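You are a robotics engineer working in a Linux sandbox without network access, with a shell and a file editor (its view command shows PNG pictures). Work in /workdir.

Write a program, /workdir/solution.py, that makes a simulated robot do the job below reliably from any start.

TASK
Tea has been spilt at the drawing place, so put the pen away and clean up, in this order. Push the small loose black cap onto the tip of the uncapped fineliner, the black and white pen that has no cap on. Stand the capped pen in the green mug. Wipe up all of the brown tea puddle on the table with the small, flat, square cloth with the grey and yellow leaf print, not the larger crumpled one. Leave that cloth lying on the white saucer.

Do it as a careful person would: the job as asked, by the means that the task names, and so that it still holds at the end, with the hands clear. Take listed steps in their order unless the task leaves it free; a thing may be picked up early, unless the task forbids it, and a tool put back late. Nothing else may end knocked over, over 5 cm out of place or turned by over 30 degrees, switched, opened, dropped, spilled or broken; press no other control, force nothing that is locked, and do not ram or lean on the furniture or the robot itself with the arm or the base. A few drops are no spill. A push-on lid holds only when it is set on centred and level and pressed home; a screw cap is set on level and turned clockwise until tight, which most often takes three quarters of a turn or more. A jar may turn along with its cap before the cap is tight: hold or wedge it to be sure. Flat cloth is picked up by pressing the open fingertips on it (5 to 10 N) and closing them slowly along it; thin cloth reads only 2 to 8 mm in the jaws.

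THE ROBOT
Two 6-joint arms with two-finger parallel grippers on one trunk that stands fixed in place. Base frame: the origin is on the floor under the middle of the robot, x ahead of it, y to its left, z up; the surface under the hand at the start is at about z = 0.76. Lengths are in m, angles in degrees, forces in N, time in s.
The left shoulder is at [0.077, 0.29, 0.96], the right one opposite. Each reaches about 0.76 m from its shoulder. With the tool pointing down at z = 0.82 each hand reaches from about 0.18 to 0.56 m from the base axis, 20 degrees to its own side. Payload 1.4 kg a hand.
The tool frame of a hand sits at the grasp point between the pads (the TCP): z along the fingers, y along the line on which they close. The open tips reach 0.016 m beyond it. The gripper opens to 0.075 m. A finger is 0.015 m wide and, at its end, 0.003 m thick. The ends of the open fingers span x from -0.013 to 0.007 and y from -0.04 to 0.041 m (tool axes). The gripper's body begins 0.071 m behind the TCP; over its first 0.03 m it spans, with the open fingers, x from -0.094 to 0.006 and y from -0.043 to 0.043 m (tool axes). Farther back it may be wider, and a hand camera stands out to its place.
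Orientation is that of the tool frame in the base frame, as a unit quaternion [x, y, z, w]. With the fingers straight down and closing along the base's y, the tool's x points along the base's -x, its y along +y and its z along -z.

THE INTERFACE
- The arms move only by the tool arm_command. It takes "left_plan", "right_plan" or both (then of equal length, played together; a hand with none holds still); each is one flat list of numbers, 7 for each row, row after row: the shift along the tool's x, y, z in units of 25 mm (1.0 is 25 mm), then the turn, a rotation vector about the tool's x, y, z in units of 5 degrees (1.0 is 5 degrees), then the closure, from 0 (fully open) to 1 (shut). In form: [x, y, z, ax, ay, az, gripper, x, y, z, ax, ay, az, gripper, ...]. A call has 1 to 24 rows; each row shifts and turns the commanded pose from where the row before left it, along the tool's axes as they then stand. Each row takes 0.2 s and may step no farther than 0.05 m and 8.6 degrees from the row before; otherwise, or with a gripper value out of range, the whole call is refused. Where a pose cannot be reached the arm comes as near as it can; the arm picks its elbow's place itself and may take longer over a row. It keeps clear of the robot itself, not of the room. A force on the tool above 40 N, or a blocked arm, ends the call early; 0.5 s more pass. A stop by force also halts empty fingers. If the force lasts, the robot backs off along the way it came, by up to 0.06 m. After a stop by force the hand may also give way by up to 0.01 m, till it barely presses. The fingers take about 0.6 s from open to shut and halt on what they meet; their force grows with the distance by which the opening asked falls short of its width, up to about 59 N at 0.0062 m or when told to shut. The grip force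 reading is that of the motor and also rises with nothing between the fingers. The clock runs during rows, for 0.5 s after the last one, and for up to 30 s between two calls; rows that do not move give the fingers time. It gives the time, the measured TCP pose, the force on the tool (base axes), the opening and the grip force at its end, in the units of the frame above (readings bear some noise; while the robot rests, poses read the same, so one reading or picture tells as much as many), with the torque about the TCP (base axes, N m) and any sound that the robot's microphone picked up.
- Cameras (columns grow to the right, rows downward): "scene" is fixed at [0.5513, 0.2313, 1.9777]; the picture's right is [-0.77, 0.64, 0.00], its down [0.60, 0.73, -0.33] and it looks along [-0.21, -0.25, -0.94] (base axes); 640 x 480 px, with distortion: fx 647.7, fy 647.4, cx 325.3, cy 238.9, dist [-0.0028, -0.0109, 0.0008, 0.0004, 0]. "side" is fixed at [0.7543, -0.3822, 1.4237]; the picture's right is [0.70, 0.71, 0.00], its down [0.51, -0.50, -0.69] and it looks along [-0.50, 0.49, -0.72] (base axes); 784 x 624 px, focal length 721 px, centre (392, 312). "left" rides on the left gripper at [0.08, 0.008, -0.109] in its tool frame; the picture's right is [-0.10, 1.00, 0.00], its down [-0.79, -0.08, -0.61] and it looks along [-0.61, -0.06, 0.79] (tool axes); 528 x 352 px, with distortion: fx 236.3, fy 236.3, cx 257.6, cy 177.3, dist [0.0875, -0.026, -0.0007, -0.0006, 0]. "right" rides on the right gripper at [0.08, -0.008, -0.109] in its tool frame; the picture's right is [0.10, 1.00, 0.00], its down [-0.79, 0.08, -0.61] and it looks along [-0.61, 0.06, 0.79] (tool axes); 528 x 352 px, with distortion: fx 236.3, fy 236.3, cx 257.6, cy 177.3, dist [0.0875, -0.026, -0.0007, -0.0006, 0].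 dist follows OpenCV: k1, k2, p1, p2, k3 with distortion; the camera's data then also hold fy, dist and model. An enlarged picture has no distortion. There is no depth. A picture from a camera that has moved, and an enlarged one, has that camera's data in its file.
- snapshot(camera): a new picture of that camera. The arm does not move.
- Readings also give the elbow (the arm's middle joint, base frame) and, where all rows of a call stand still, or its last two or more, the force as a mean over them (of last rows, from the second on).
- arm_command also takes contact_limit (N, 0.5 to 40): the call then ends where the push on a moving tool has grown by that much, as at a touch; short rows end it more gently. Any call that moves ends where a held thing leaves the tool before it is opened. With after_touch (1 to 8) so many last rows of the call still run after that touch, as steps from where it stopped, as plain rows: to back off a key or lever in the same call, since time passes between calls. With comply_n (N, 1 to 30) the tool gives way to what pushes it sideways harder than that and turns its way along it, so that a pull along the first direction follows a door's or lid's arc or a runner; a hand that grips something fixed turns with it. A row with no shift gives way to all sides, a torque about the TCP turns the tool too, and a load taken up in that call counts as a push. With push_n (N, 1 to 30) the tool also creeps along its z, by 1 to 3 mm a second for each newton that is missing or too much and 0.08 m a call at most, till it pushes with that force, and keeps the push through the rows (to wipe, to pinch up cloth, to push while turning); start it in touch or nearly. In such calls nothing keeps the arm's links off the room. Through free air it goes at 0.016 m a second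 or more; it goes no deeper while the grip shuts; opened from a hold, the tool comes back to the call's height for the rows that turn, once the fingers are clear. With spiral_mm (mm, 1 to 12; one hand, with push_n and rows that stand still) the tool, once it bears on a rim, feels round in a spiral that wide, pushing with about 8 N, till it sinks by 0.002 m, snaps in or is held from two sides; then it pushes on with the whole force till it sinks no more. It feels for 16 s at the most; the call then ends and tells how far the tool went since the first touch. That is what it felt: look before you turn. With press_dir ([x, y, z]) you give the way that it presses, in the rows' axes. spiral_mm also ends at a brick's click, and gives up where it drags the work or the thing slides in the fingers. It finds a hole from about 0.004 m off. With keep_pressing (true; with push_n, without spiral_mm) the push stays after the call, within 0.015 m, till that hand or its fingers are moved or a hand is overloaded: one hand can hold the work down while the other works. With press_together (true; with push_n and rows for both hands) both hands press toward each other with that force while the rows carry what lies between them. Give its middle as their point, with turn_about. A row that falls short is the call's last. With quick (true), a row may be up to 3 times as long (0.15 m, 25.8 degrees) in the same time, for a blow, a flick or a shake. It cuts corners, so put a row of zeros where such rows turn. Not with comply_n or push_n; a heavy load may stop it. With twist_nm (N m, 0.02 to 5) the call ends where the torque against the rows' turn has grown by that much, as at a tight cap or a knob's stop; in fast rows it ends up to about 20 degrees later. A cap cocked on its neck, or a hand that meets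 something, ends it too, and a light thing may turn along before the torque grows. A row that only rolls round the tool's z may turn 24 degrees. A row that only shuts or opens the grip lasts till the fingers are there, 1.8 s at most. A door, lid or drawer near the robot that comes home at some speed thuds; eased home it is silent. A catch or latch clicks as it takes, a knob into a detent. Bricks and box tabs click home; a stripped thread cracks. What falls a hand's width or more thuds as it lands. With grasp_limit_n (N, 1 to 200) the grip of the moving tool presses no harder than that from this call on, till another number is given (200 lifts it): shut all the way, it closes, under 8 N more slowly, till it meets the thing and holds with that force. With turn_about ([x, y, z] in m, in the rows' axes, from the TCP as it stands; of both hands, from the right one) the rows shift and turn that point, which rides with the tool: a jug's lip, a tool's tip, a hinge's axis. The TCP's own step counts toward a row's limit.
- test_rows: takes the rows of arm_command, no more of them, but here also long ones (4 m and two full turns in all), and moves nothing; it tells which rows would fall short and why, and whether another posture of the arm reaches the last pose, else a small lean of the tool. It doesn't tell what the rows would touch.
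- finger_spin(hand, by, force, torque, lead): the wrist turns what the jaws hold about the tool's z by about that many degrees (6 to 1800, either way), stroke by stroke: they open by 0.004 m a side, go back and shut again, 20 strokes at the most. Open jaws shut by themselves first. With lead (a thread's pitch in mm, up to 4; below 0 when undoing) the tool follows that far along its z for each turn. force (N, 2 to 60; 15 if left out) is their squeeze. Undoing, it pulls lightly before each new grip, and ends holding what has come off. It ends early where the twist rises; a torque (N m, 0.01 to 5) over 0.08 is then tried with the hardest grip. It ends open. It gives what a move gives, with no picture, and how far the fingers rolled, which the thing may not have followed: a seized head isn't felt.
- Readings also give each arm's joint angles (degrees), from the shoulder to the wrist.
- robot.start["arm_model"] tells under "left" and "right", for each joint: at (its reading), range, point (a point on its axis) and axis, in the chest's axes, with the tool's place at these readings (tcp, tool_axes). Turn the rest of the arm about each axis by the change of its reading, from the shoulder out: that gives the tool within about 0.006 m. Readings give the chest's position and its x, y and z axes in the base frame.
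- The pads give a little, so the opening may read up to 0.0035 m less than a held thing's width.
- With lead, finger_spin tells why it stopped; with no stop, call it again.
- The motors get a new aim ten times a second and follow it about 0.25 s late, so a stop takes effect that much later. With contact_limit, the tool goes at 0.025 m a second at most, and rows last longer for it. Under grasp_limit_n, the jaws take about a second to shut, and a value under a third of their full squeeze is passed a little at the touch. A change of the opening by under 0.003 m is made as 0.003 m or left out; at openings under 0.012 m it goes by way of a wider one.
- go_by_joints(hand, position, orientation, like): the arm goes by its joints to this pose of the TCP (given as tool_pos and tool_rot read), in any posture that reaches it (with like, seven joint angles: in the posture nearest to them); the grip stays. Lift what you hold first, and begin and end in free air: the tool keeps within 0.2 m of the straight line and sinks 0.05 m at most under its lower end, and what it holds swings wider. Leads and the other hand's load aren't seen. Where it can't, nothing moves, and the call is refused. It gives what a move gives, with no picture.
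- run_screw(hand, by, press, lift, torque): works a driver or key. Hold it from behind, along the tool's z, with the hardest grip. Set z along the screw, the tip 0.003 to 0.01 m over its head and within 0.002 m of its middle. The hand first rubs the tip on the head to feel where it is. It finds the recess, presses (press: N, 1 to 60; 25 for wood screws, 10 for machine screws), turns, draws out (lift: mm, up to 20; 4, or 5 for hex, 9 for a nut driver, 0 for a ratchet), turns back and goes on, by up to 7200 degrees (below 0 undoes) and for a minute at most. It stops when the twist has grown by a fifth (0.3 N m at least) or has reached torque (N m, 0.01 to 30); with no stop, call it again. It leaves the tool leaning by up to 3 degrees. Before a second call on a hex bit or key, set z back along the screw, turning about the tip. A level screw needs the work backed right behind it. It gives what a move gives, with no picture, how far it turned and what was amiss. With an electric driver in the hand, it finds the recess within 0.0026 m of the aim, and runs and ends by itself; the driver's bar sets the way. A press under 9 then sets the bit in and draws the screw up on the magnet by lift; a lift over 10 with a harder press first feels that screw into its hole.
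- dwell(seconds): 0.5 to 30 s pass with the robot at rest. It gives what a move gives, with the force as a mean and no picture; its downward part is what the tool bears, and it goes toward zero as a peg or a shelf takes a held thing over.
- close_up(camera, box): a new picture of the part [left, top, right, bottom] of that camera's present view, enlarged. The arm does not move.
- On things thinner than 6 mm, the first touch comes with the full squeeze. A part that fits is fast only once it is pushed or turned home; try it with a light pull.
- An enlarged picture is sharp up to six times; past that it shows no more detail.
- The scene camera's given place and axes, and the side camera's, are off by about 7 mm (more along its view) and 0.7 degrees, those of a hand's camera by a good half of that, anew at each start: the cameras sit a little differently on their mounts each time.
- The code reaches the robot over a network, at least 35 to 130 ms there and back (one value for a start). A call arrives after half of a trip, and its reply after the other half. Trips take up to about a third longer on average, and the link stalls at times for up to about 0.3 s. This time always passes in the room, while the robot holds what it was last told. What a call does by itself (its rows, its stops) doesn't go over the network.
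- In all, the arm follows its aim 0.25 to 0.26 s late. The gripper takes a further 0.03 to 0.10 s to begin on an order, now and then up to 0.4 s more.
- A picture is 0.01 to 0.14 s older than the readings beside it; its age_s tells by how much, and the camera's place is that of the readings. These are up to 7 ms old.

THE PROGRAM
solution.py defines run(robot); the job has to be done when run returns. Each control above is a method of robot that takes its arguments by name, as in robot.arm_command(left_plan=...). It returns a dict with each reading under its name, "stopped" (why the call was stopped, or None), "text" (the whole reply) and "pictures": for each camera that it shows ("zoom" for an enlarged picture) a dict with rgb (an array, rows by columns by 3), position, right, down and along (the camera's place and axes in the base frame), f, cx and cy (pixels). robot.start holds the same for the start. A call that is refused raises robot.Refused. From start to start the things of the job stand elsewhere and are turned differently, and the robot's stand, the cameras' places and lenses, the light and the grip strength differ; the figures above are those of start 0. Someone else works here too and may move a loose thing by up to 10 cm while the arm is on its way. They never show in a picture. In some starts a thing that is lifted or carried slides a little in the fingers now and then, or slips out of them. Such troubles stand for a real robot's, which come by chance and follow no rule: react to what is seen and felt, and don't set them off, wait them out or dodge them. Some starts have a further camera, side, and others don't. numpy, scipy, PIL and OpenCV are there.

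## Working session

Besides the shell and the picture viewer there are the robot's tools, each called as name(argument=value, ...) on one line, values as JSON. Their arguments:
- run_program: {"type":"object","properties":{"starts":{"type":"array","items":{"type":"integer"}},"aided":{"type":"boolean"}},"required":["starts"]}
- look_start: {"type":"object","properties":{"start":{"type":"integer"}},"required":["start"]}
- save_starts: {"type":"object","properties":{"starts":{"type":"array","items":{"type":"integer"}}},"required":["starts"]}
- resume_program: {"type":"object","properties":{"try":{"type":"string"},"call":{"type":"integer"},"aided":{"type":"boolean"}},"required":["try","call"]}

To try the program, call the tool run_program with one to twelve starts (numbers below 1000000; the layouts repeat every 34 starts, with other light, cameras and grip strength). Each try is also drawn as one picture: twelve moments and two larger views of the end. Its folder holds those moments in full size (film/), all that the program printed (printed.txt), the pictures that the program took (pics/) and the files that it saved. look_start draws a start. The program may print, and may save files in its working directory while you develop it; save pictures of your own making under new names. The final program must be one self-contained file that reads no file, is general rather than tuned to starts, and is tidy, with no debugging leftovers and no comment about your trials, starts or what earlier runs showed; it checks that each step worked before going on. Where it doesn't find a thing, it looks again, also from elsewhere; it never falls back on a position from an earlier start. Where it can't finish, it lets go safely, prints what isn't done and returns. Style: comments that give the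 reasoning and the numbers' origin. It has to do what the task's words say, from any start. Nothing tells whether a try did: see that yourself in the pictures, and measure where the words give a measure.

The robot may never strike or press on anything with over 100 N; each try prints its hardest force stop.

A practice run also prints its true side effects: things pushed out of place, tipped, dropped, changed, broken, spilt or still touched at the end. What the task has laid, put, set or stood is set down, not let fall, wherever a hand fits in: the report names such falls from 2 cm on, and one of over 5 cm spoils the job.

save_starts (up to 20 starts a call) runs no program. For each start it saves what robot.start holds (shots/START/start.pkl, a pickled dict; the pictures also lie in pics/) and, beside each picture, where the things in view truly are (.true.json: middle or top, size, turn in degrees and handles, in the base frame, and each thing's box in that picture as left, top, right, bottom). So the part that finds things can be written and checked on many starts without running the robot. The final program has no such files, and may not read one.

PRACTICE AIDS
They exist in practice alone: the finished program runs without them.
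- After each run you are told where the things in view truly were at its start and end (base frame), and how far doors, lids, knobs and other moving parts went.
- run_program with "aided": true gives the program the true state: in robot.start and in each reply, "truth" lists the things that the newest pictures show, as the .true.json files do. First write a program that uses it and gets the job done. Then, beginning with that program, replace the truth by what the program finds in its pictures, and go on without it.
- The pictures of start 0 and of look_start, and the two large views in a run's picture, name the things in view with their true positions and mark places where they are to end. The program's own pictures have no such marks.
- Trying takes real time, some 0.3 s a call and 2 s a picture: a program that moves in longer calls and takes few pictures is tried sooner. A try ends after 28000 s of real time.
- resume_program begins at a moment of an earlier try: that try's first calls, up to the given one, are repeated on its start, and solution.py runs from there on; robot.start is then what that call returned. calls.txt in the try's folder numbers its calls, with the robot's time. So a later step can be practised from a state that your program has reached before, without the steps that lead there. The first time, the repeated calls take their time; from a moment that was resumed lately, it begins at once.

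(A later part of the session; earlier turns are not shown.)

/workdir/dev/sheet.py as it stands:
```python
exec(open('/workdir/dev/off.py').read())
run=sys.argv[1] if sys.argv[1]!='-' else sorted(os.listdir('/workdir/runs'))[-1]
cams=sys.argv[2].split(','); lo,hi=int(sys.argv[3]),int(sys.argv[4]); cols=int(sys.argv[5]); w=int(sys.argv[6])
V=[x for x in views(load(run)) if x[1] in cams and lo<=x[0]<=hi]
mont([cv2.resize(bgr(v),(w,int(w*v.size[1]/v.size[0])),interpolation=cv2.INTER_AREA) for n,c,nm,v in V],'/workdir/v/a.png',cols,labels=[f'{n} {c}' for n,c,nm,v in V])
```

View /workdir/v/a.png

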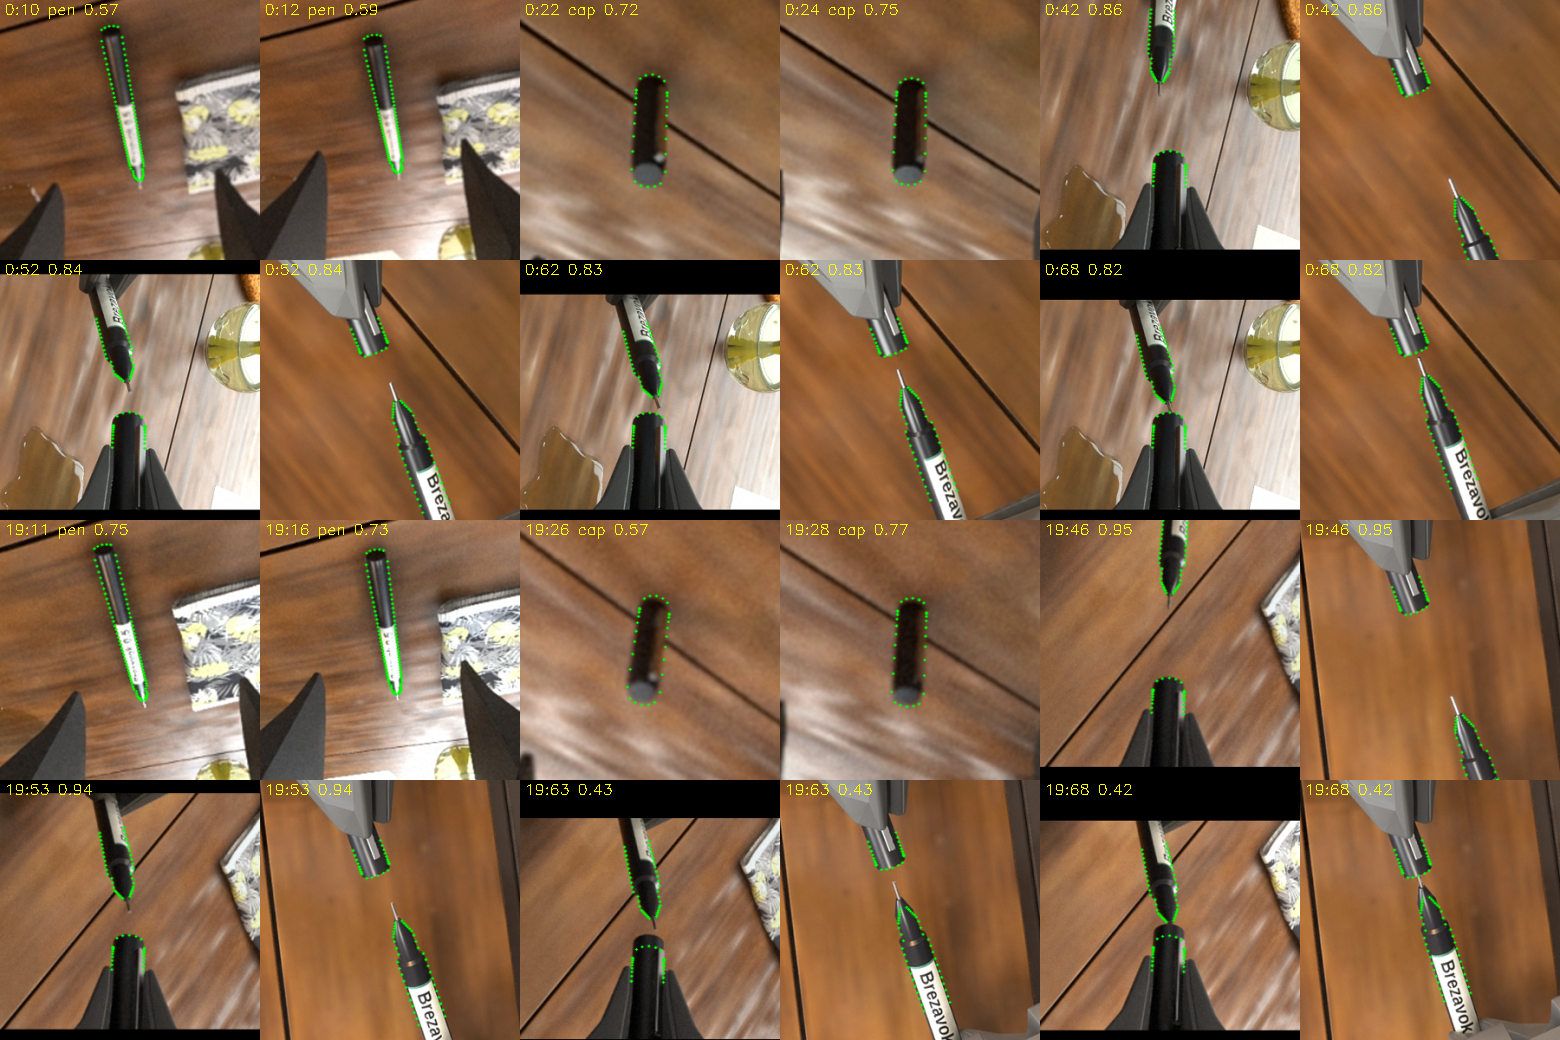

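View /workdir/runs/017_start19/film.png

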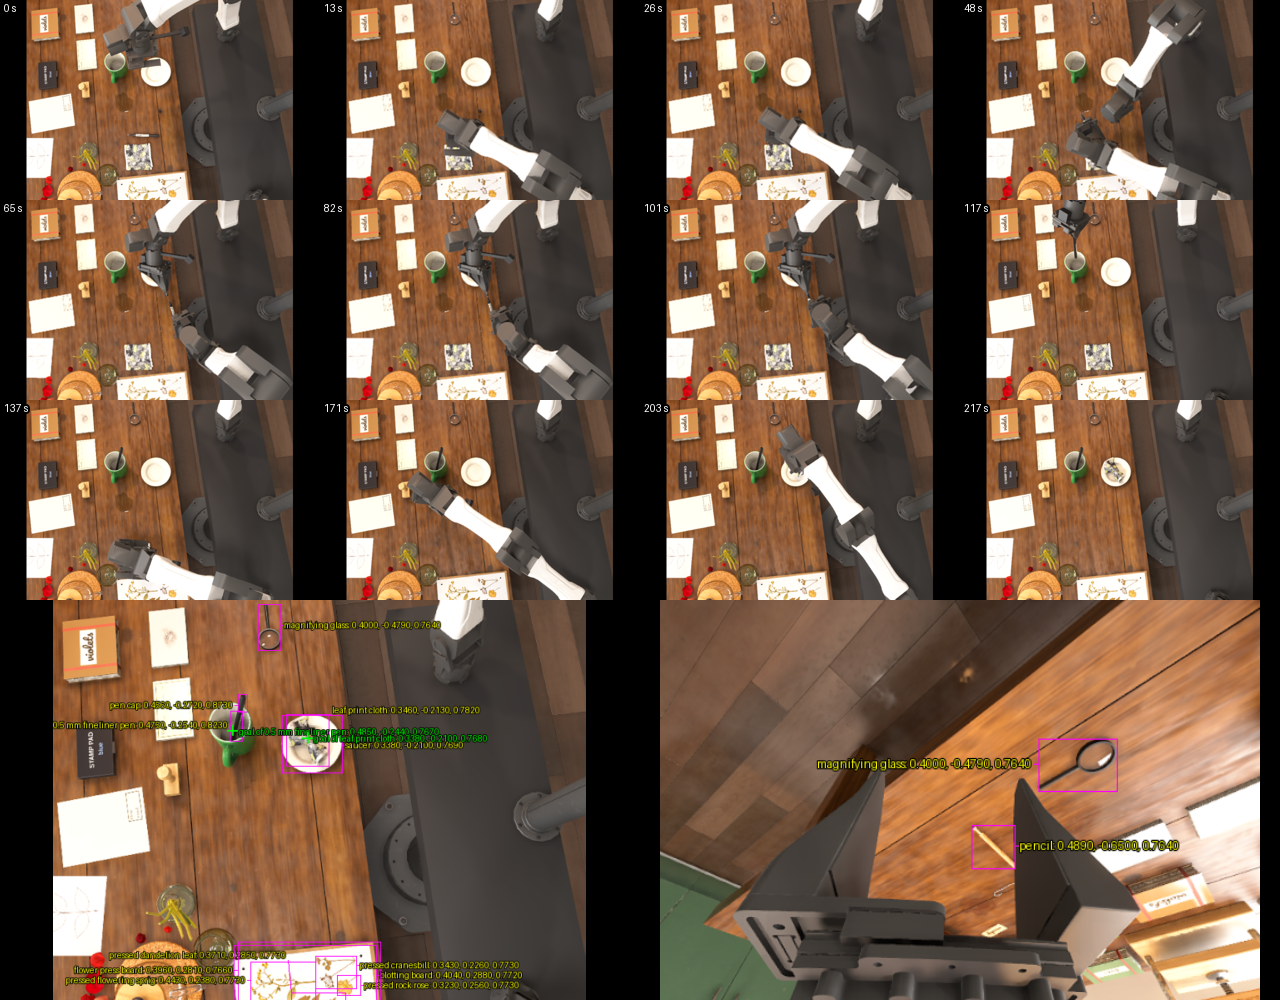

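```bash
cd /workdir && python3 dev/sheet.py 017_start19 scene,right,left 84 133 4 390; cut -c1-150 runs/017_start19/calls.txt | sed -n '100,125p'
```

```text
100 138.8 s snapshot
101 140.2 s arm_command
102 141.8 s arm_command
103 155.7 s arm_command
104 157.1 s arm_command
105 159.1 s arm_command
106 165.0 s arm_command
107 165.0 s close_up
108 169.9 s arm_command
109 170.0 s snapshot
110 170.8 s snapshot
111 172.8 s arm_command
112 178.2 s arm_command
113 183.6 s arm_command
114 189.2 s arm_command
115 190.8 s arm_command
116 192.5 s arm_command
117 193.7 s arm_command
118 197.6 s arm_command
119 197.7 s close_up
120 201.7 s arm_command
121 201.8 s snapshot
122 202.7 s snapshot
123 204.9 s arm_command
124 207.0 s arm_command
125 208.2 s arm_command
```

View /workdir/v/a.png

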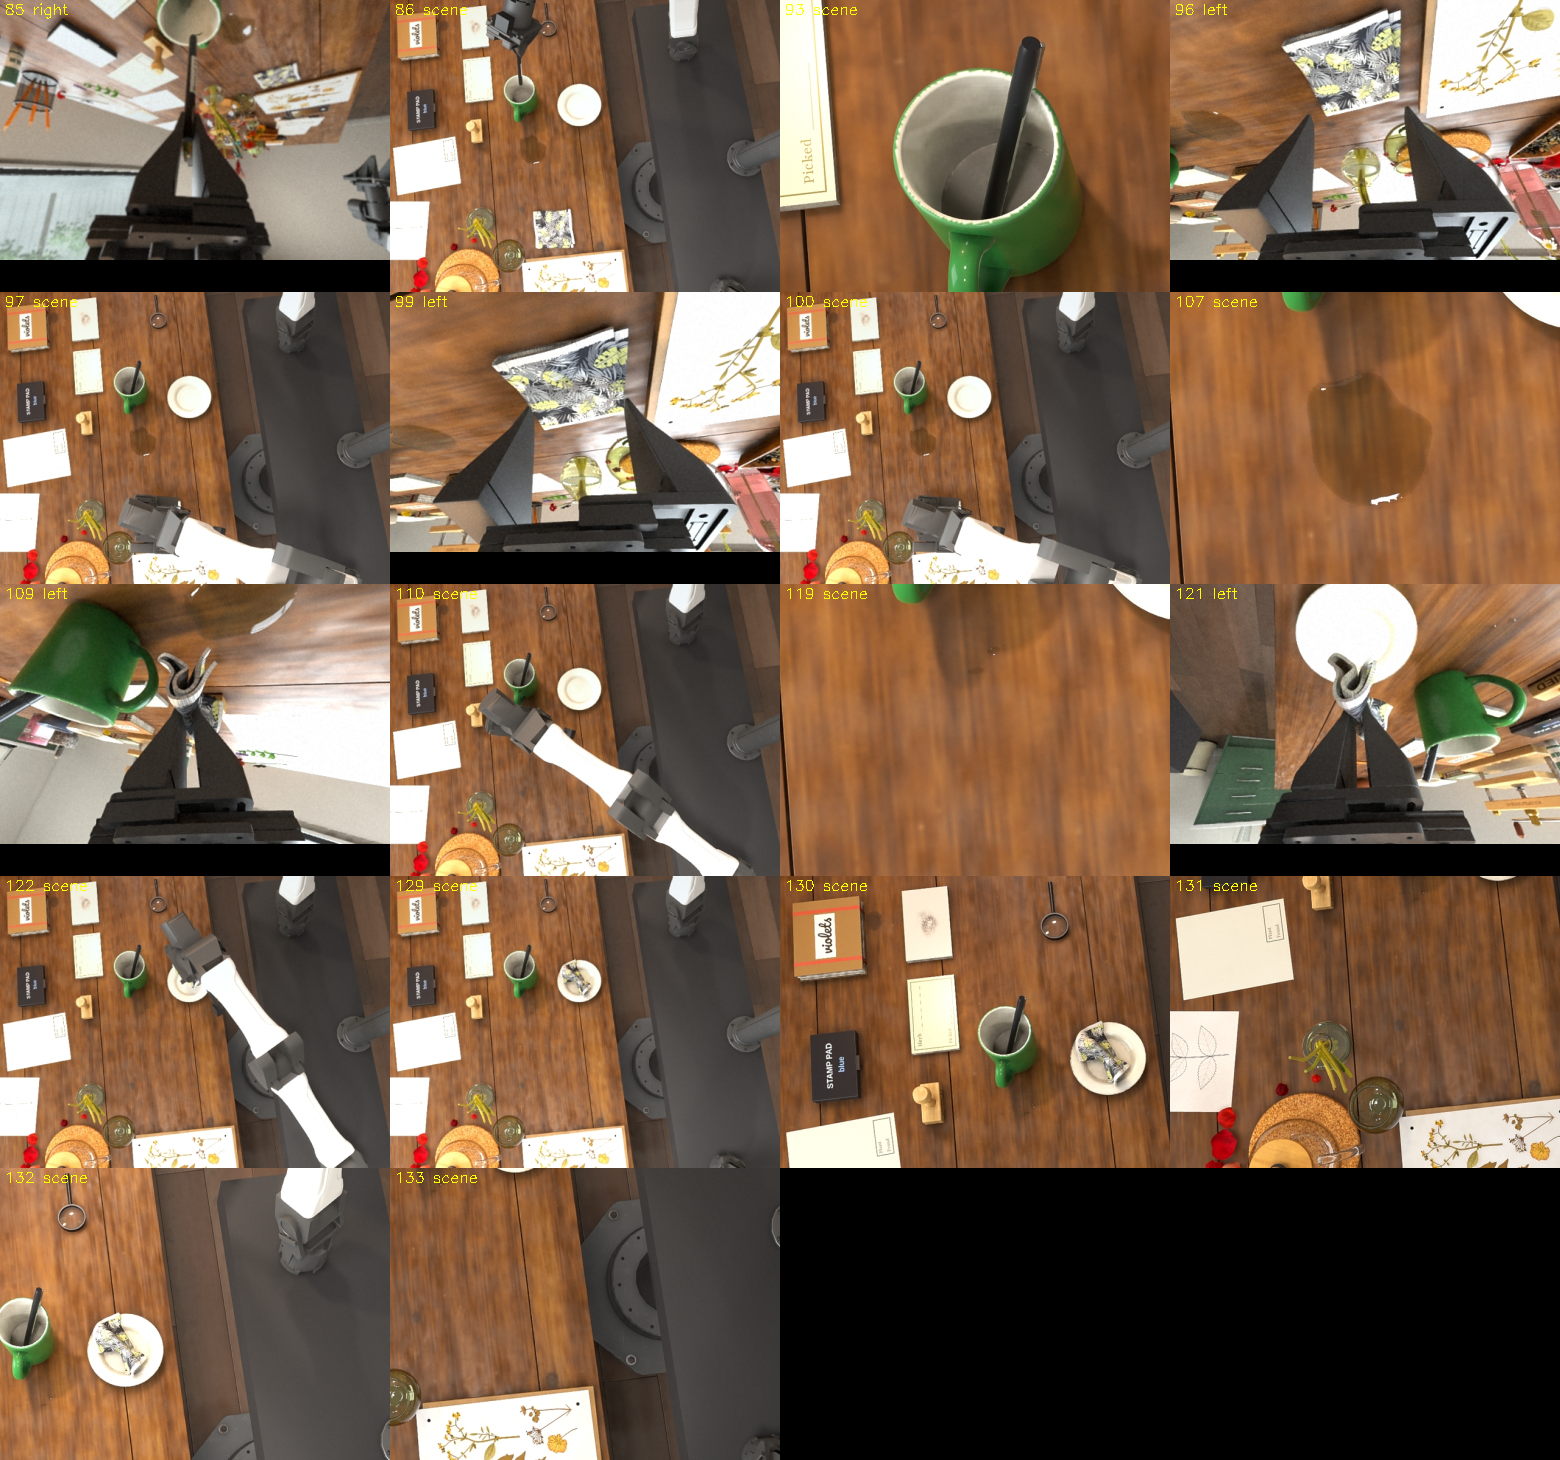

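```bash
cd /workdir && wc -l src/*.py dev/*.py && cat dev/build.py
```

```text
   300 src/a_base.py
   101 src/b_map.py
   119 src/c_rods.py
   195 src/d_find.py
   261 src/f_arms.py
   117 src/g_eyes.py
   263 src/h_room.py
   486 src/j_job.py
    12 dev/an.py
     6 dev/build.py
     8 dev/crops.py
    20 dev/dry.py
    27 dev/e1.py
    11 dev/e2.py
    23 dev/e3.py
    10 dev/e4.py
    27 dev/e5.py
    44 dev/e6.py
    23 dev/e7.py
    42 dev/e8.py
    53 dev/e9.py
    47 dev/fing.py
    35 dev/j.py
   101 dev/lib0.py
    51 dev/off.py
    13 dev/plot.py
    49 dev/rec.py
    42 dev/reg.py
    76 dev/reg2.py
    78 dev/search.py
     5 dev/sheet.py
    57 dev/sim.py
    24 dev/t1.py
    14 dev/t2.py
    13 dev/t3.py
    13 dev/t4.py
    15 dev/t5.py
     7 dev/t6.py
    28 dev/t7.py
    17 dev/x.py
  2833 total
import glob,sys
def source(extra=()):
    s=''.join(open(f).read() for f in sorted(glob.glob('/workdir/src/*.py')))
    return s+'\nDEBUG={}\n'+''.join('\n'+open('/workdir/dev/'+e).read() for e in extra)
if __name__=='__main__':
    open('/workdir/solution.py','w').write(source(sys.argv[1:] or ['j.py','rec.py']))
```

```bash
cd /workdir && cat src/a_base.py src/b_map.py src/c_rods.py
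```

```text
"""Cap the fineliner, stand it in the mug, wipe up the tea and leave the cloth on the saucer.

The arms' readings are off by centimetres and degrees, far more than a 10 mm cap allows.  So the
scene camera first draws a map of the table top.  A hand's camera finds its own true pose by
matching the wood grain to that map, and all fine work is measured in pictures.
Lengths are in metres, forces in newtons, and angles in radians unless they are named degrees.
"""
import collections
import copy
import itertools

import cv2
import numpy as np
from scipy.interpolate import interp1d
from scipy.ndimage import map_coordinates
from scipy.optimize import least_squares
from scipy.spatial.transform import Rotation

TABLE_Z = 0.76                          # given with the task
WORK_AREA = (0.16, 0.72, -0.52, 0.42)   # x and y limits: what the two hands can reach of the table
MAP_AREA = (0.16, 0.80, -0.56, 0.46)    # the hand cameras see farther than the hands reach
UP = np.array([0.0, 0.0, 1.0])
FULL_OPENING = 0.075
EMPTY = 0.0015                          # even thin cloth holds the jaws 2 mm apart

# Sizes of the things, measured in enlarged pictures.
ROD_RADIUS = 0.005                      # of the pen's barrel and of its cap
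PEN_LENGTH = 0.120
PEN_SHOULDER = 0.023                    # where the barrel begins and the cap's mouth comes to rest
PEN_PROFILE = ((0.008, 0.0147, 0.0235, 0.0245), (0.0008, 0.0036, 0.0036, 0.0049))   # places and radii
CAP_LENGTH = 0.038
CAPPED_LENGTH = PEN_LENGTH + CAP_LENGTH - PEN_SHOULDER
MUG_RADIUS, MUG_HEIGHT, MUG_FLOOR = 0.039, 0.095, 0.007
SAUCER_RADIUS, SAUCER_HEIGHT = 0.060, 0.017
CLOTH_SIDE, CLOTH_HEIGHT = 0.098, 0.005

# A finger's outline as its own camera sees it, round the tip: tool x, y from the pad outward, tool z.
FINGER_OUTLINE = np.array([(-28, 0.6, -13), (-20, 0.6, 0), (-4, 0.6, 16), (6, 0.6, 16), (6, 3.1, 16),
                           (6, 6, 0), (6, 8.4, -12)]) / 1000


class Trouble(Exception):
    """A step could not be done."""


# ---------------------------------------------------------------------------------- geometry

def unit(v):
    v = np.asarray(v, float)
    return v / np.linalg.norm(v, axis=-1, keepdims=True)


def turn(rotvec):
    """Rotation matrix (or matrices) of a rotation vector."""
    return Rotation.from_rotvec(np.reshape(rotvec, (-1, 3))).as_matrix().reshape(np.shape(rotvec) + (3,))


def rotvec_of(matrix):
    return Rotation.from_matrix(matrix.reshape(-1, 3, 3)).as_rotvec().reshape(matrix.shape[:-1])


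def level(heading):
    """Horizontal unit vector."""
    return np.stack([np.cos(heading), np.sin(heading), 0.0 * heading], axis=-1)


def rising(heading, rise):
    """Unit vector (or vectors) that points so far above the horizontal."""
    return level(heading) * np.cos(rise)[..., None] + UP * np.sin(rise)[..., None]


def circle(centre, radius, count=24):
    return centre + radius * level(np.arange(count) * 2 * np.pi / count)


def heading_of(v):
    return np.arctan2(v[1], v[0])


def on_table(xy, height=0.0):
    return np.array([xy[0], xy[1], TABLE_Z + height])


def angle_between(a, b):
    return np.arctan2(np.linalg.norm(np.cross(a, b)), np.dot(a, b))


def swing(a, b):
    """The shortest rotation that takes direction a to direction b."""
    axis = np.cross(a, b)
    size = np.linalg.norm(axis)
    return np.eye(3) if size < 1e-9 else turn(axis / size * angle_between(a, b))


def basis(first, second):
    """Right-handed axes (as columns): along `first`, then as near to `second` as can be."""
    first = unit(first)
    second = unit(second - first * np.sum(first * second, axis=-1, keepdims=True))
    return np.stack([first, second, np.cross(first, second)], axis=-1)


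def pose_of(rotation, position):
    """A pose as a 4 x 4 matrix (or a stack of them)."""
    pose = np.zeros(np.broadcast_shapes(np.shape(rotation)[:-2], np.shape(position)[:-1]) + (4, 4))
    pose[..., :3, :3], pose[..., :3, 3], pose[..., 3, 3] = rotation, position, 1.0
    return pose


def placed(rotation, tool_point, target):
    """The pose with these axes that puts a point of the tool's frame on the target."""
    return pose_of(rotation, target - rotation @ np.asarray(tool_point, float))


def apply(pose, points):
    """Points of a pose's frame in the base frame: one pose and any points, or any poses and one point."""
    return (pose[..., :3, :3] @ np.asarray(points, float)[..., None])[..., 0] + pose[..., :3, 3]


def twist(start, end):
    """Shift and rotation vector, in base axes, from one pose to another."""
    rotation = end[..., :3, :3] @ np.swapaxes(start[..., :3, :3], -1, -2)
    return np.concatenate([end[..., :3, 3] - start[..., :3, 3], rotvec_of(rotation)], axis=-1)


def twisted(pose, change):
    return pose_of(turn(change[..., 3:]) @ pose[..., :3, :3], pose[..., :3, 3] + change[..., :3])


def shifted(pose, shift):
    return pose_of(pose[..., :3, :3], pose[..., :3, 3] + shift)


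def between(start, end, parts, tool_point=(0.0, 0.0, 0.0)):
    """Poses at these parts of the way, with a point of the tool's frame going straight."""
    parts = np.asarray(parts)[:, None]
    first, last = apply(start, tool_point), apply(end, tool_point)
    return placed(turn(parts * twist(start, end)[3:]) @ start[:3, :3], tool_point, first + parts * (last - first))


def pointing_down(heading, lean_degrees=0.0):
    """Tool axes with the fingers down and leaning forward, the camera behind them."""
    ahead = level(heading)
    side = np.cross(UP, ahead)
    upright = np.stack([-ahead, side, np.cross(side, ahead)], axis=-1)
    return turn(-side * np.radians(lean_degrees)[..., None]) @ upright


# ---------------------------------------------------------------------------------- pictures

def blur(image, sigma):
    return cv2.GaussianBlur(image, (0, 0), sigma)


def blur_within(image, mask, sigma):
    """Local mean over the pixels of `mask` alone."""
    weight = mask.astype(np.float32)
    if image.ndim == 3:
        return blur(image * weight[..., None], sigma) / (blur(weight, sigma)[..., None] + 1e-6)
    return blur(image * weight, sigma) / (blur(weight, sigma) + 1e-6)


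def morph(mask, operation, size):
    disc = cv2.getStructuringElement(cv2.MORPH_ELLIPSE, (size, size))
    return cv2.morphologyEx(mask.astype(np.uint8), operation, disc) > 0


def ramp(values, zero, one):
    return np.clip((values - zero) / (one - zero), 0, 1).astype(np.float32)


def blobs(mask, least):
    """The connected parts of a mask that have at least so many pixels, largest first."""
    count, labels, stats, _ = cv2.connectedComponentsWithStats(mask.astype(np.uint8))
    order = sorted(range(1, count), key=lambda k: -stats[k, cv2.CC_STAT_AREA])
    return [labels == k for k in order if stats[k, cv2.CC_STAT_AREA] >= least]


def brownness(rgb):
    red, _, blue = np.moveaxis(rgb.astype(np.float32), -1, 0)
    return np.maximum(red - blue, 0) / np.sqrt(red + 20)


class View:
    """A picture with its camera.  The pose can be corrected after the picture was taken."""

    def __init__(self, picture):
        self.rgb = np.asarray(picture["rgb"])
        self.position = np.array(picture["position"], float)
        axes = np.column_stack([picture["right"], picture["down"], picture["along"]])
        self.axes = Rotation.from_matrix(axes).as_matrix()
        self.focal = np.array([picture["f"], picture.get("fy", picture["f"])], float)
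        self.centre = np.array([picture["cx"], picture["cy"]], float) - 0.5   # as array indices
        self.dist = np.array(picture.get("dist", np.zeros(5)), float)
        self.hidden = None              # pixels that show the camera's own gripper

    @property
    def size(self):
        return np.array(self.rgb.shape[1::-1])

    @property
    def pose(self):
        return pose_of(self.axes, self.position)

    @pose.setter
    def pose(self, pose):
        self.axes, self.position = pose[:3, :3], pose[:3, 3]

    def project(self, points):
        local = (np.asarray(points) - self.position) @ self.axes
        flat = local[..., :2] / np.maximum(local[..., 2:], 1e-3)
        if self.dist.any():
            k1, k2, p1, p2, _ = self.dist
            x, y = flat[..., 0], flat[..., 1]
            r2 = np.minimum(x * x + y * y, 2.5)     # the polynomial folds back beyond the corners
            gain = 1 + k1 * r2 + k2 * r2 * r2
            flat = np.stack([x * gain + 2 * p1 * x * y + p2 * (r2 + 2 * x * x),
                             y * gain + p1 * (r2 + 2 * y * y) + 2 * p2 * x * y], axis=-1)
        return flat * self.focal + self.centre

    def sample(self, points):
        """Colours at a 2-d grid of points in space, and which of them the camera sees."""
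        pixels = np.clip(self.project(points), -10, 10000).astype(np.float32)
        seen = np.all((pixels >= 0) & (pixels <= self.size - 1), axis=-1)
        seen &= (points - self.position) @ self.axes[:, 2] > 0.02
        if self.hidden is not None:
            seen &= cv2.remap(self.hidden.astype(np.uint8), pixels, None, cv2.INTER_NEAREST) == 0
        colours = cv2.remap(self.rgb.astype(np.float32), pixels, None, cv2.INTER_LINEAR,
                            borderMode=cv2.BORDER_REPLICATE)
        return colours, seen

    def shows_wood(self, points):
        """Which of the points have bare wood behind them: nothing can be at such a point."""
        def redness(rgb):
            return np.log((rgb[..., 0] + 8.0) / (rgb[..., 1] + 8.0))
        smooth = copy.copy(self)
        smooth.rgb = blur(self.rgb.astype(np.float32), 1.0)
        colours, seen = smooth.sample(points[None])
        usual = max(np.percentile(redness(smooth.rgb[::4, ::4]), 75), 0.2)
        return (seen & (redness(colours) > 0.7 * usual) & (colours[..., 0] > 50))[0]

    def pixel_size(self, point):
        return np.linalg.norm(point - self.position) / self.focal[0]


class Plan:
    """A view redrawn from straight above on a level plane; rows run along x, columns along y."""

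    def __init__(self, view, area=WORK_AREA, height=0.0, step=0.001):
        self.view, self.step, self.origin = view, step, np.array([area[0], area[2]])
        x, y = np.meshgrid(np.arange(area[0], area[1], step), np.arange(area[2], area[3], step),
                           indexing="ij")
        self.points = np.dstack([x, y, np.full(x.shape, TABLE_Z + height)])
        self.rgb, self.seen = view.sample(self.points)
        offset = self.points - view.position
        stretch = np.sum(offset ** 2, axis=2) / np.abs(offset[..., 2]) / view.focal[0]
        self.seen &= stretch < 0.006    # a pixel that covers more than 6 mm shows nothing of use
        red, green, blue = np.log(self.rgb + 8).transpose(2, 0, 1)
        self.light = np.log(self.rgb.mean(axis=2) + 8)
        self.warmth, self.redness, self.yellowness = red - blue, red - green, green - blue
        brown = (self.warmth > 0.14) & (self.redness > 0.05) & (self.rgb.mean(axis=2) < 215)
        self.wood = morph(morph(brown, cv2.MORPH_CLOSE, 5), cv2.MORPH_ERODE, 5) & self.seen
        if self.wood.any():             # in warm light white things pass for brown, but far less so
            pale = self.redness < 0.4 * np.percentile(self.redness[self.wood], 70)
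            self.wood &= ~morph(morph(pale, cv2.MORPH_OPEN, 3), cv2.MORPH_DILATE, 5)

    def xy(self, row, column):
        return self.origin + np.array([row, column], float) * self.step

    def index(self, points):
        return (np.asarray(points)[..., :2] - self.origin) / self.step

    def wood_level(self, channel, spread=0.02):
        """What the channel reads on the bare wood round each pixel."""
        if not self.wood.any():
            return np.full(channel.shape, channel.mean(), np.float32)
        small = [cv2.resize(a, None, fx=0.25, fy=0.25, interpolation=cv2.INTER_AREA)
                 for a in (channel * self.wood, self.wood.astype(np.float32))]
        total, weight = (blur(a, spread / self.step / 4) for a in small)
        local = (total + 0.01 * np.median(channel[self.wood])) / (weight + 0.01)
        return cv2.resize(local.astype(np.float32), channel.shape[::-1])

    def dullness(self):
        """1 on black, grey and white things; shadows and knots keep more of the wood's brown."""
        brown = brownness(self.rgb)
        return ramp(brown / np.maximum(self.wood_level(brown), 1), 0.65, 0.35) * self.seen

    def whiteness(self):
        lighter = ramp(self.light - self.wood_level(self.light), 0.1, 0.5)
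        greyer = ramp(self.warmth / np.maximum(self.wood_level(self.warmth), 0.1), 0.8, 0.5)
        return lighter * greyer * self.seen

    def grain(self):
        """The wood's pattern at 1 to 6 mm, of even contrast whatever the light and the glare."""
        detail = blur_within(self.light, self.wood, 1.2) - blur_within(self.light, self.wood, 6)
        contrast = np.sqrt(blur_within(detail * detail, self.wood, 6) + 0.012 ** 2)
        return (detail / contrast * self.wood).astype(np.float32)


def area_round(point, reach):
    return (point[0] - reach, point[0] + reach, point[1] - reach, point[1] + reach)


class TableMap:
    """The wood grain as the scene camera saw it.  Its frame is the one that all work is done in."""

    def __init__(self, view):
        self.plan = Plan(view, MAP_AREA)
        self.grain = self.plan.grain()
        bare = morph(self.plan.wood, cv2.MORPH_CLOSE, 25)       # the pen and its cap will be gone
        self.bare = cv2.distanceTransform(bare.astype(np.uint8), cv2.DIST_L2, 3) * self.plan.step

    def bare_under(self, points):
        """How far the wood is bare all round the spots under these points."""
        return map_coordinates(self.bare, np.moveaxis(self.plan.index(points), -1, 0), order=1)

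    def bare_behind(self, points, camera):
        """The same for the spots that a camera sees behind the points."""
        rays = points - camera
        return self.bare_under(points + rays * (TABLE_Z - points[..., 2:]) / np.minimum(rays[..., 2:], -1e-3))

    def locate(self, view):
        """Correct the view's pose until its grain lies on the map's.  False if it will not."""
        given = view.pose
        pivot = given[:3, 3] + 0.135 * given[:3, 2]         # a hand's error turns about its fingers
        spread = np.array([0.012] * 3 + [0.06] * 3)         # how far off the given pose may be

        def pose(change):
            rotation = turn(change[3:])
            return pose_of(rotation @ given[:3, :3], pivot + change[:3] + rotation @ (given[:3, 3] - pivot))

        def misses(change):
            camera = pose(change)
            world = rays @ camera[:3, :3].T
            return camera[:2, 3] + world[:, :2] * ((TABLE_Z - camera[2, 3]) / world[:, 2:]) - spots

        def residuals(change, chosen=slice(None)):
            weighted = np.einsum("nij,nj->ni", weights[chosen], misses(change)[chosen])
            return np.append(weighted / 0.0003, change / spread)

        change = np.zeros(6)
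        for search, half, stride in ((40, 22, 16), (10, 16, 14), (4, 14, 12)):      # in mm
            view.pose = pose(change)
            rays, spots, weights = self.matches(view, search, half, stride)
            if len(rays) < 12:
                view.pose = given
                return False
            chosen = slice(None)
            if not change.any():
                change, chosen = self.consensus(misses, spread)
            change = least_squares(residuals, change, args=(chosen,), loss="cauchy", f_scale=2).x
        agreeing = np.linalg.norm(misses(change), axis=1) < 0.0015
        DEBUG['locate'] = (int(agreeing.sum()), len(agreeing))
        found = bool(agreeing.sum() >= 25 and agreeing.mean() > 0.5)
        view.pose = pose(change) if found else given
        return found

    def matches(self, view, search, half, stride):
        """For patches of the view: their ray, their place on the map, and how sharp that is."""
        plan = Plan(view, MAP_AREA)
        grain = plan.grain()
        filled = cv2.blur(plan.wood.astype(np.float32), (2 * half + 1, 2 * half + 1))
        padded = np.pad(self.grain, search)
        rays, spots, weights = [], [], []
        for i, j in itertools.product(*(range(half, n - half, stride) for n in grain.shape)):
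            if filled[i, j] < 0.7:
                continue
            window = padded[i - half:i + half + 2 * search + 1, j - half:j + half + 2 * search + 1]
            fit = cv2.matchTemplate(window, grain[i - half:i + half + 1, j - half:j + half + 1],
                                    cv2.TM_CCORR_NORMED)
            peak, (a, b) = best_place(fit)
            if peak < 0.4 or min(a, b) == 0 or max(a, b) == 2 * search:
                continue
            # The peak's curvature: grain fixes a patch well across its streaks, poorly along them.
            near = fit[a - 1:a + 2, b - 1:b + 2].astype(float)
            mixed = (near[0, 2] + near[2, 0] - near[0, 0] - near[2, 2]) / 4
            curvature = np.array([[2 * peak - near[0, 1] - near[2, 1], mixed],
                                  [mixed, 2 * peak - near[1, 0] - near[1, 2]]])
            if np.linalg.eigvalsh(curvature)[0] < 1e-3:
                continue
            slope = np.array([near[2, 1] - near[0, 1], near[1, 2] - near[1, 0]]) / 2
            offset = np.array([a, b]) - search + np.clip(np.linalg.solve(curvature, slope), -1, 1)
            rays.append((plan.points[i, j] - view.position) @ view.axes)
            spots.append(plan.xy(i, j) + offset * plan.step)
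            weights.append(np.linalg.cholesky(curvature / (1.05 - peak)).T)
        return np.array(rays), np.array(spots), np.array(weights)

    @staticmethod
    def consensus(misses, spread):
        """Of the pose changes that three matches suggest, the one that most matches agree with."""
        start = misses(np.zeros(6))
        slopes = np.stack([(misses(1e-4 * step) - start) / 1e-4 for step in np.eye(6)], axis=-1)
        prior = np.diag((0.002 / spread) ** 2)
        random, best = np.random.default_rng(0), (-1, None, None)
        for _ in range(500):
            three = random.choice(len(start), 3, replace=False)
            rows = slopes[three].reshape(6, 6)
            change = -np.linalg.solve(rows.T @ rows + prior, rows.T @ start[three].ravel())
            agreeing = np.linalg.norm(start + slopes @ change, axis=1) < 0.004
            if agreeing.sum() > best[0]:
                best = (agreeing.sum(), change, agreeing)
        return best[1:]


# ---------------------------------------------------------------------------------- pen and cap

class Rod:
    """The pen or its cap.  `front` is the pen's tip or the cap's mouth; `axis` points out there."""

    def __init__(self, front, axis, length, radius=ROD_RADIUS):
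        self.front, self.axis, self.length, self.radius = np.array(front, float), unit(axis), length, radius

    def at(self, back):
        """The point of the axis so far behind the front."""
        return self.front - np.multiply.outer(back, self.axis)

    @property
    def middle(self):
        return self.at(self.length / 2)

    @property
    def stands(self):
        return abs(self.axis[2]) > 0.9

    def reversed(self):
        return Rod(self.at(self.length), -self.axis, self.length, self.radius)

    def moved(self, pose):
        return Rod(apply(pose, self.front), pose[:3, :3] @ self.axis, self.length, self.radius)


def woodiness(view, point):
    """1 on the wood round the point; 0 on what is far darker or lacks its brown, as the label does."""
    red, brown = view.rgb[..., 0].astype(np.float32), brownness(view.rgb)
    reach = int(0.007 / view.pixel_size(point)) + 1
    most = cv2.dilate(cv2.blur(brown, (reach, reach)), np.ones((2 * reach + 1,) * 2, np.uint8))
    brown = np.minimum(brown / np.maximum(0.8 * cv2.blur(most, (reach, reach)), 1.5), 1)
    usual = blur_within(red, brown ** 3, reach)
    return np.minimum(brown, ramp(red / (usual + 1), 0.25, 0.9))


class Outline:
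    """Where a rod's outline is looked for: along both sides at some places, and round some ends."""

    def __init__(self, places, radii, ends=()):
        self.places, self.radii, self.ends = places, np.broadcast_to(radii, places.shape), ends

    @classmethod
    def of_pen(cls, last, ends=()):
        places = np.append(np.arange(0.009, 0.0149, 0.001), np.arange(0.016, last, 0.0028))
        return cls(places, np.interp(places, *PEN_PROFILE), ends)

    @classmethod
    def of_cap(cls, last, ends):
        places = 0.001 + (last - 0.001) * np.linspace(0, 1, 10) ** 2      # most where the clip has ended
        return cls(places, ROD_RADIUS, ends)

    def parts(self, fronts, axes, camera):
        """For a stack of rods, each part's points as that camera sees them, and the way outward."""
        fronts, axes = fronts[:, None], axes[:, None]
        rays = unit(fronts - axes * self.places.mean() - camera)
        across = unit(np.cross(axes, rays))
        centres = fronts - axes * self.places[:, None]
        for side in (-1, 1):
            yield centres + side * across * self.radii[:, None], side * across
        bulge = np.cross(across, axes) * np.sign(np.sum(axes * rays, axis=2, keepdims=True))
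        angles = np.radians([-50, -25, 0, 25, 50])[:, None]
        for place in self.ends:
            way = 1 if place == 0 else -1
            rim = across * np.sin(angles) - way * bulge * np.cos(angles)
            yield fronts - axes * place + ROD_RADIUS * rim, way * np.cross(rays, across)

    def contrast(self, fronts, axes, view, wood, gap):
        """For each part, how much more like wood it is `gap` outside the outline than inside."""
        shares = []
        for points, outward in self.parts(fronts, axes, view.position):
            outer, inner = (cv2.remap(wood, view.project(points + way * gap * outward).astype(np.float32),
                                      None, cv2.INTER_LINEAR, borderMode=cv2.BORDER_REPLICATE)
                            for way in (1, -1))
            shares.append(np.mean(outer - inner, axis=1))
        return np.array(shares)

    def fit(self, rod, views, frame, spread):
        """Move the rod so that it lies on its outline in all the views.

        `spread` tells how far it is likely off: shifts along and turns about the axes of `frame`.
        Now and then it is off by far more, so the draws and their penalty have long tails.
        The search draws many rods and narrows round the best, while the pictures are sharpened.
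        Gives the rod and its outline's contrast: 0.4 or more if it is there, near 0 if not.
        """
        local, spread = rod.moved(np.linalg.inv(frame)), np.array(spread, float)
        woods = [woodiness(view, rod.middle) for view in views]
        random = np.random.default_rng(0)
        draws = random.normal(size=(6000, 6)) * random.choice([1, 2, 4], size=(6000, 6))
        for gap in (0.0025, 0.002, 0.0015, 0.0012, 0.001, 0.0008, 0.0007, 0.0007):
            poses = frame @ pose_of(turn(draws[:, 3:] * spread[3:]), draws[:, :3] * spread[:3])
            fronts, axes = poses[:, :3, :3] @ local.front + poses[:, :3, 3], poses[:, :3, :3] @ local.axis
            smooth = [blur(wood, 0.6 * gap / view.pixel_size(rod.middle)) for view, wood in zip(views, woods)]
            shares = np.vstack([self.contrast(fronts, axes, view, wood, gap)
                                for view, wood in zip(views, smooth)])
            order = np.argsort(0.008 * np.log1p(draws ** 2).sum(axis=1) - shares.mean(axis=0))
            elite = draws[order[:40]]
            pairs = random.integers(40, size=(3, 1000))
            draws = np.vstack([elite, elite[pairs[0] // 2] + 0.5 * (elite[pairs[1]] - elite[pairs[2]])])
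        best = order[:1]
        shares = [self.contrast(fronts[best], axes[best], view, wood, 0.003)     # clears the cap's clip
                  for view, wood in zip(views, smooth)]
        DEBUG['fit'] = np.ravel(shares)
        return Rod(fronts[best[0]], axes[best[0]], rod.length), (np.min(shares) + np.mean(shares)) / 2

    def fit_on_table(self, rod, views, slack):
        turning = 0.0 if rod.stands else 2 * slack / rod.length
        return self.fit(rod, views, pose_of(np.eye(3), rod.middle), [slack, slack, 0, 0, 0, turning])


WHOLE_PEN = Outline.of_pen(PEN_LENGTH - 0.002, [PEN_LENGTH])
WHOLE_CAP = Outline.of_cap(CAP_LENGTH - 0.0015, [0, CAP_LENGTH])
CAPPED_PEN = Outline(np.linspace(0.002, CAPPED_LENGTH - 0.002, 40), ROD_RADIUS, [0, CAPPED_LENGTH])
PEN_FRONT = Outline.of_pen(0.055)       # what stands out of the fingers
CAP_FRONT = Outline.of_cap(0.010, [0])
SEEN = 0.25                             # an outline with less contrast than this is not there
```

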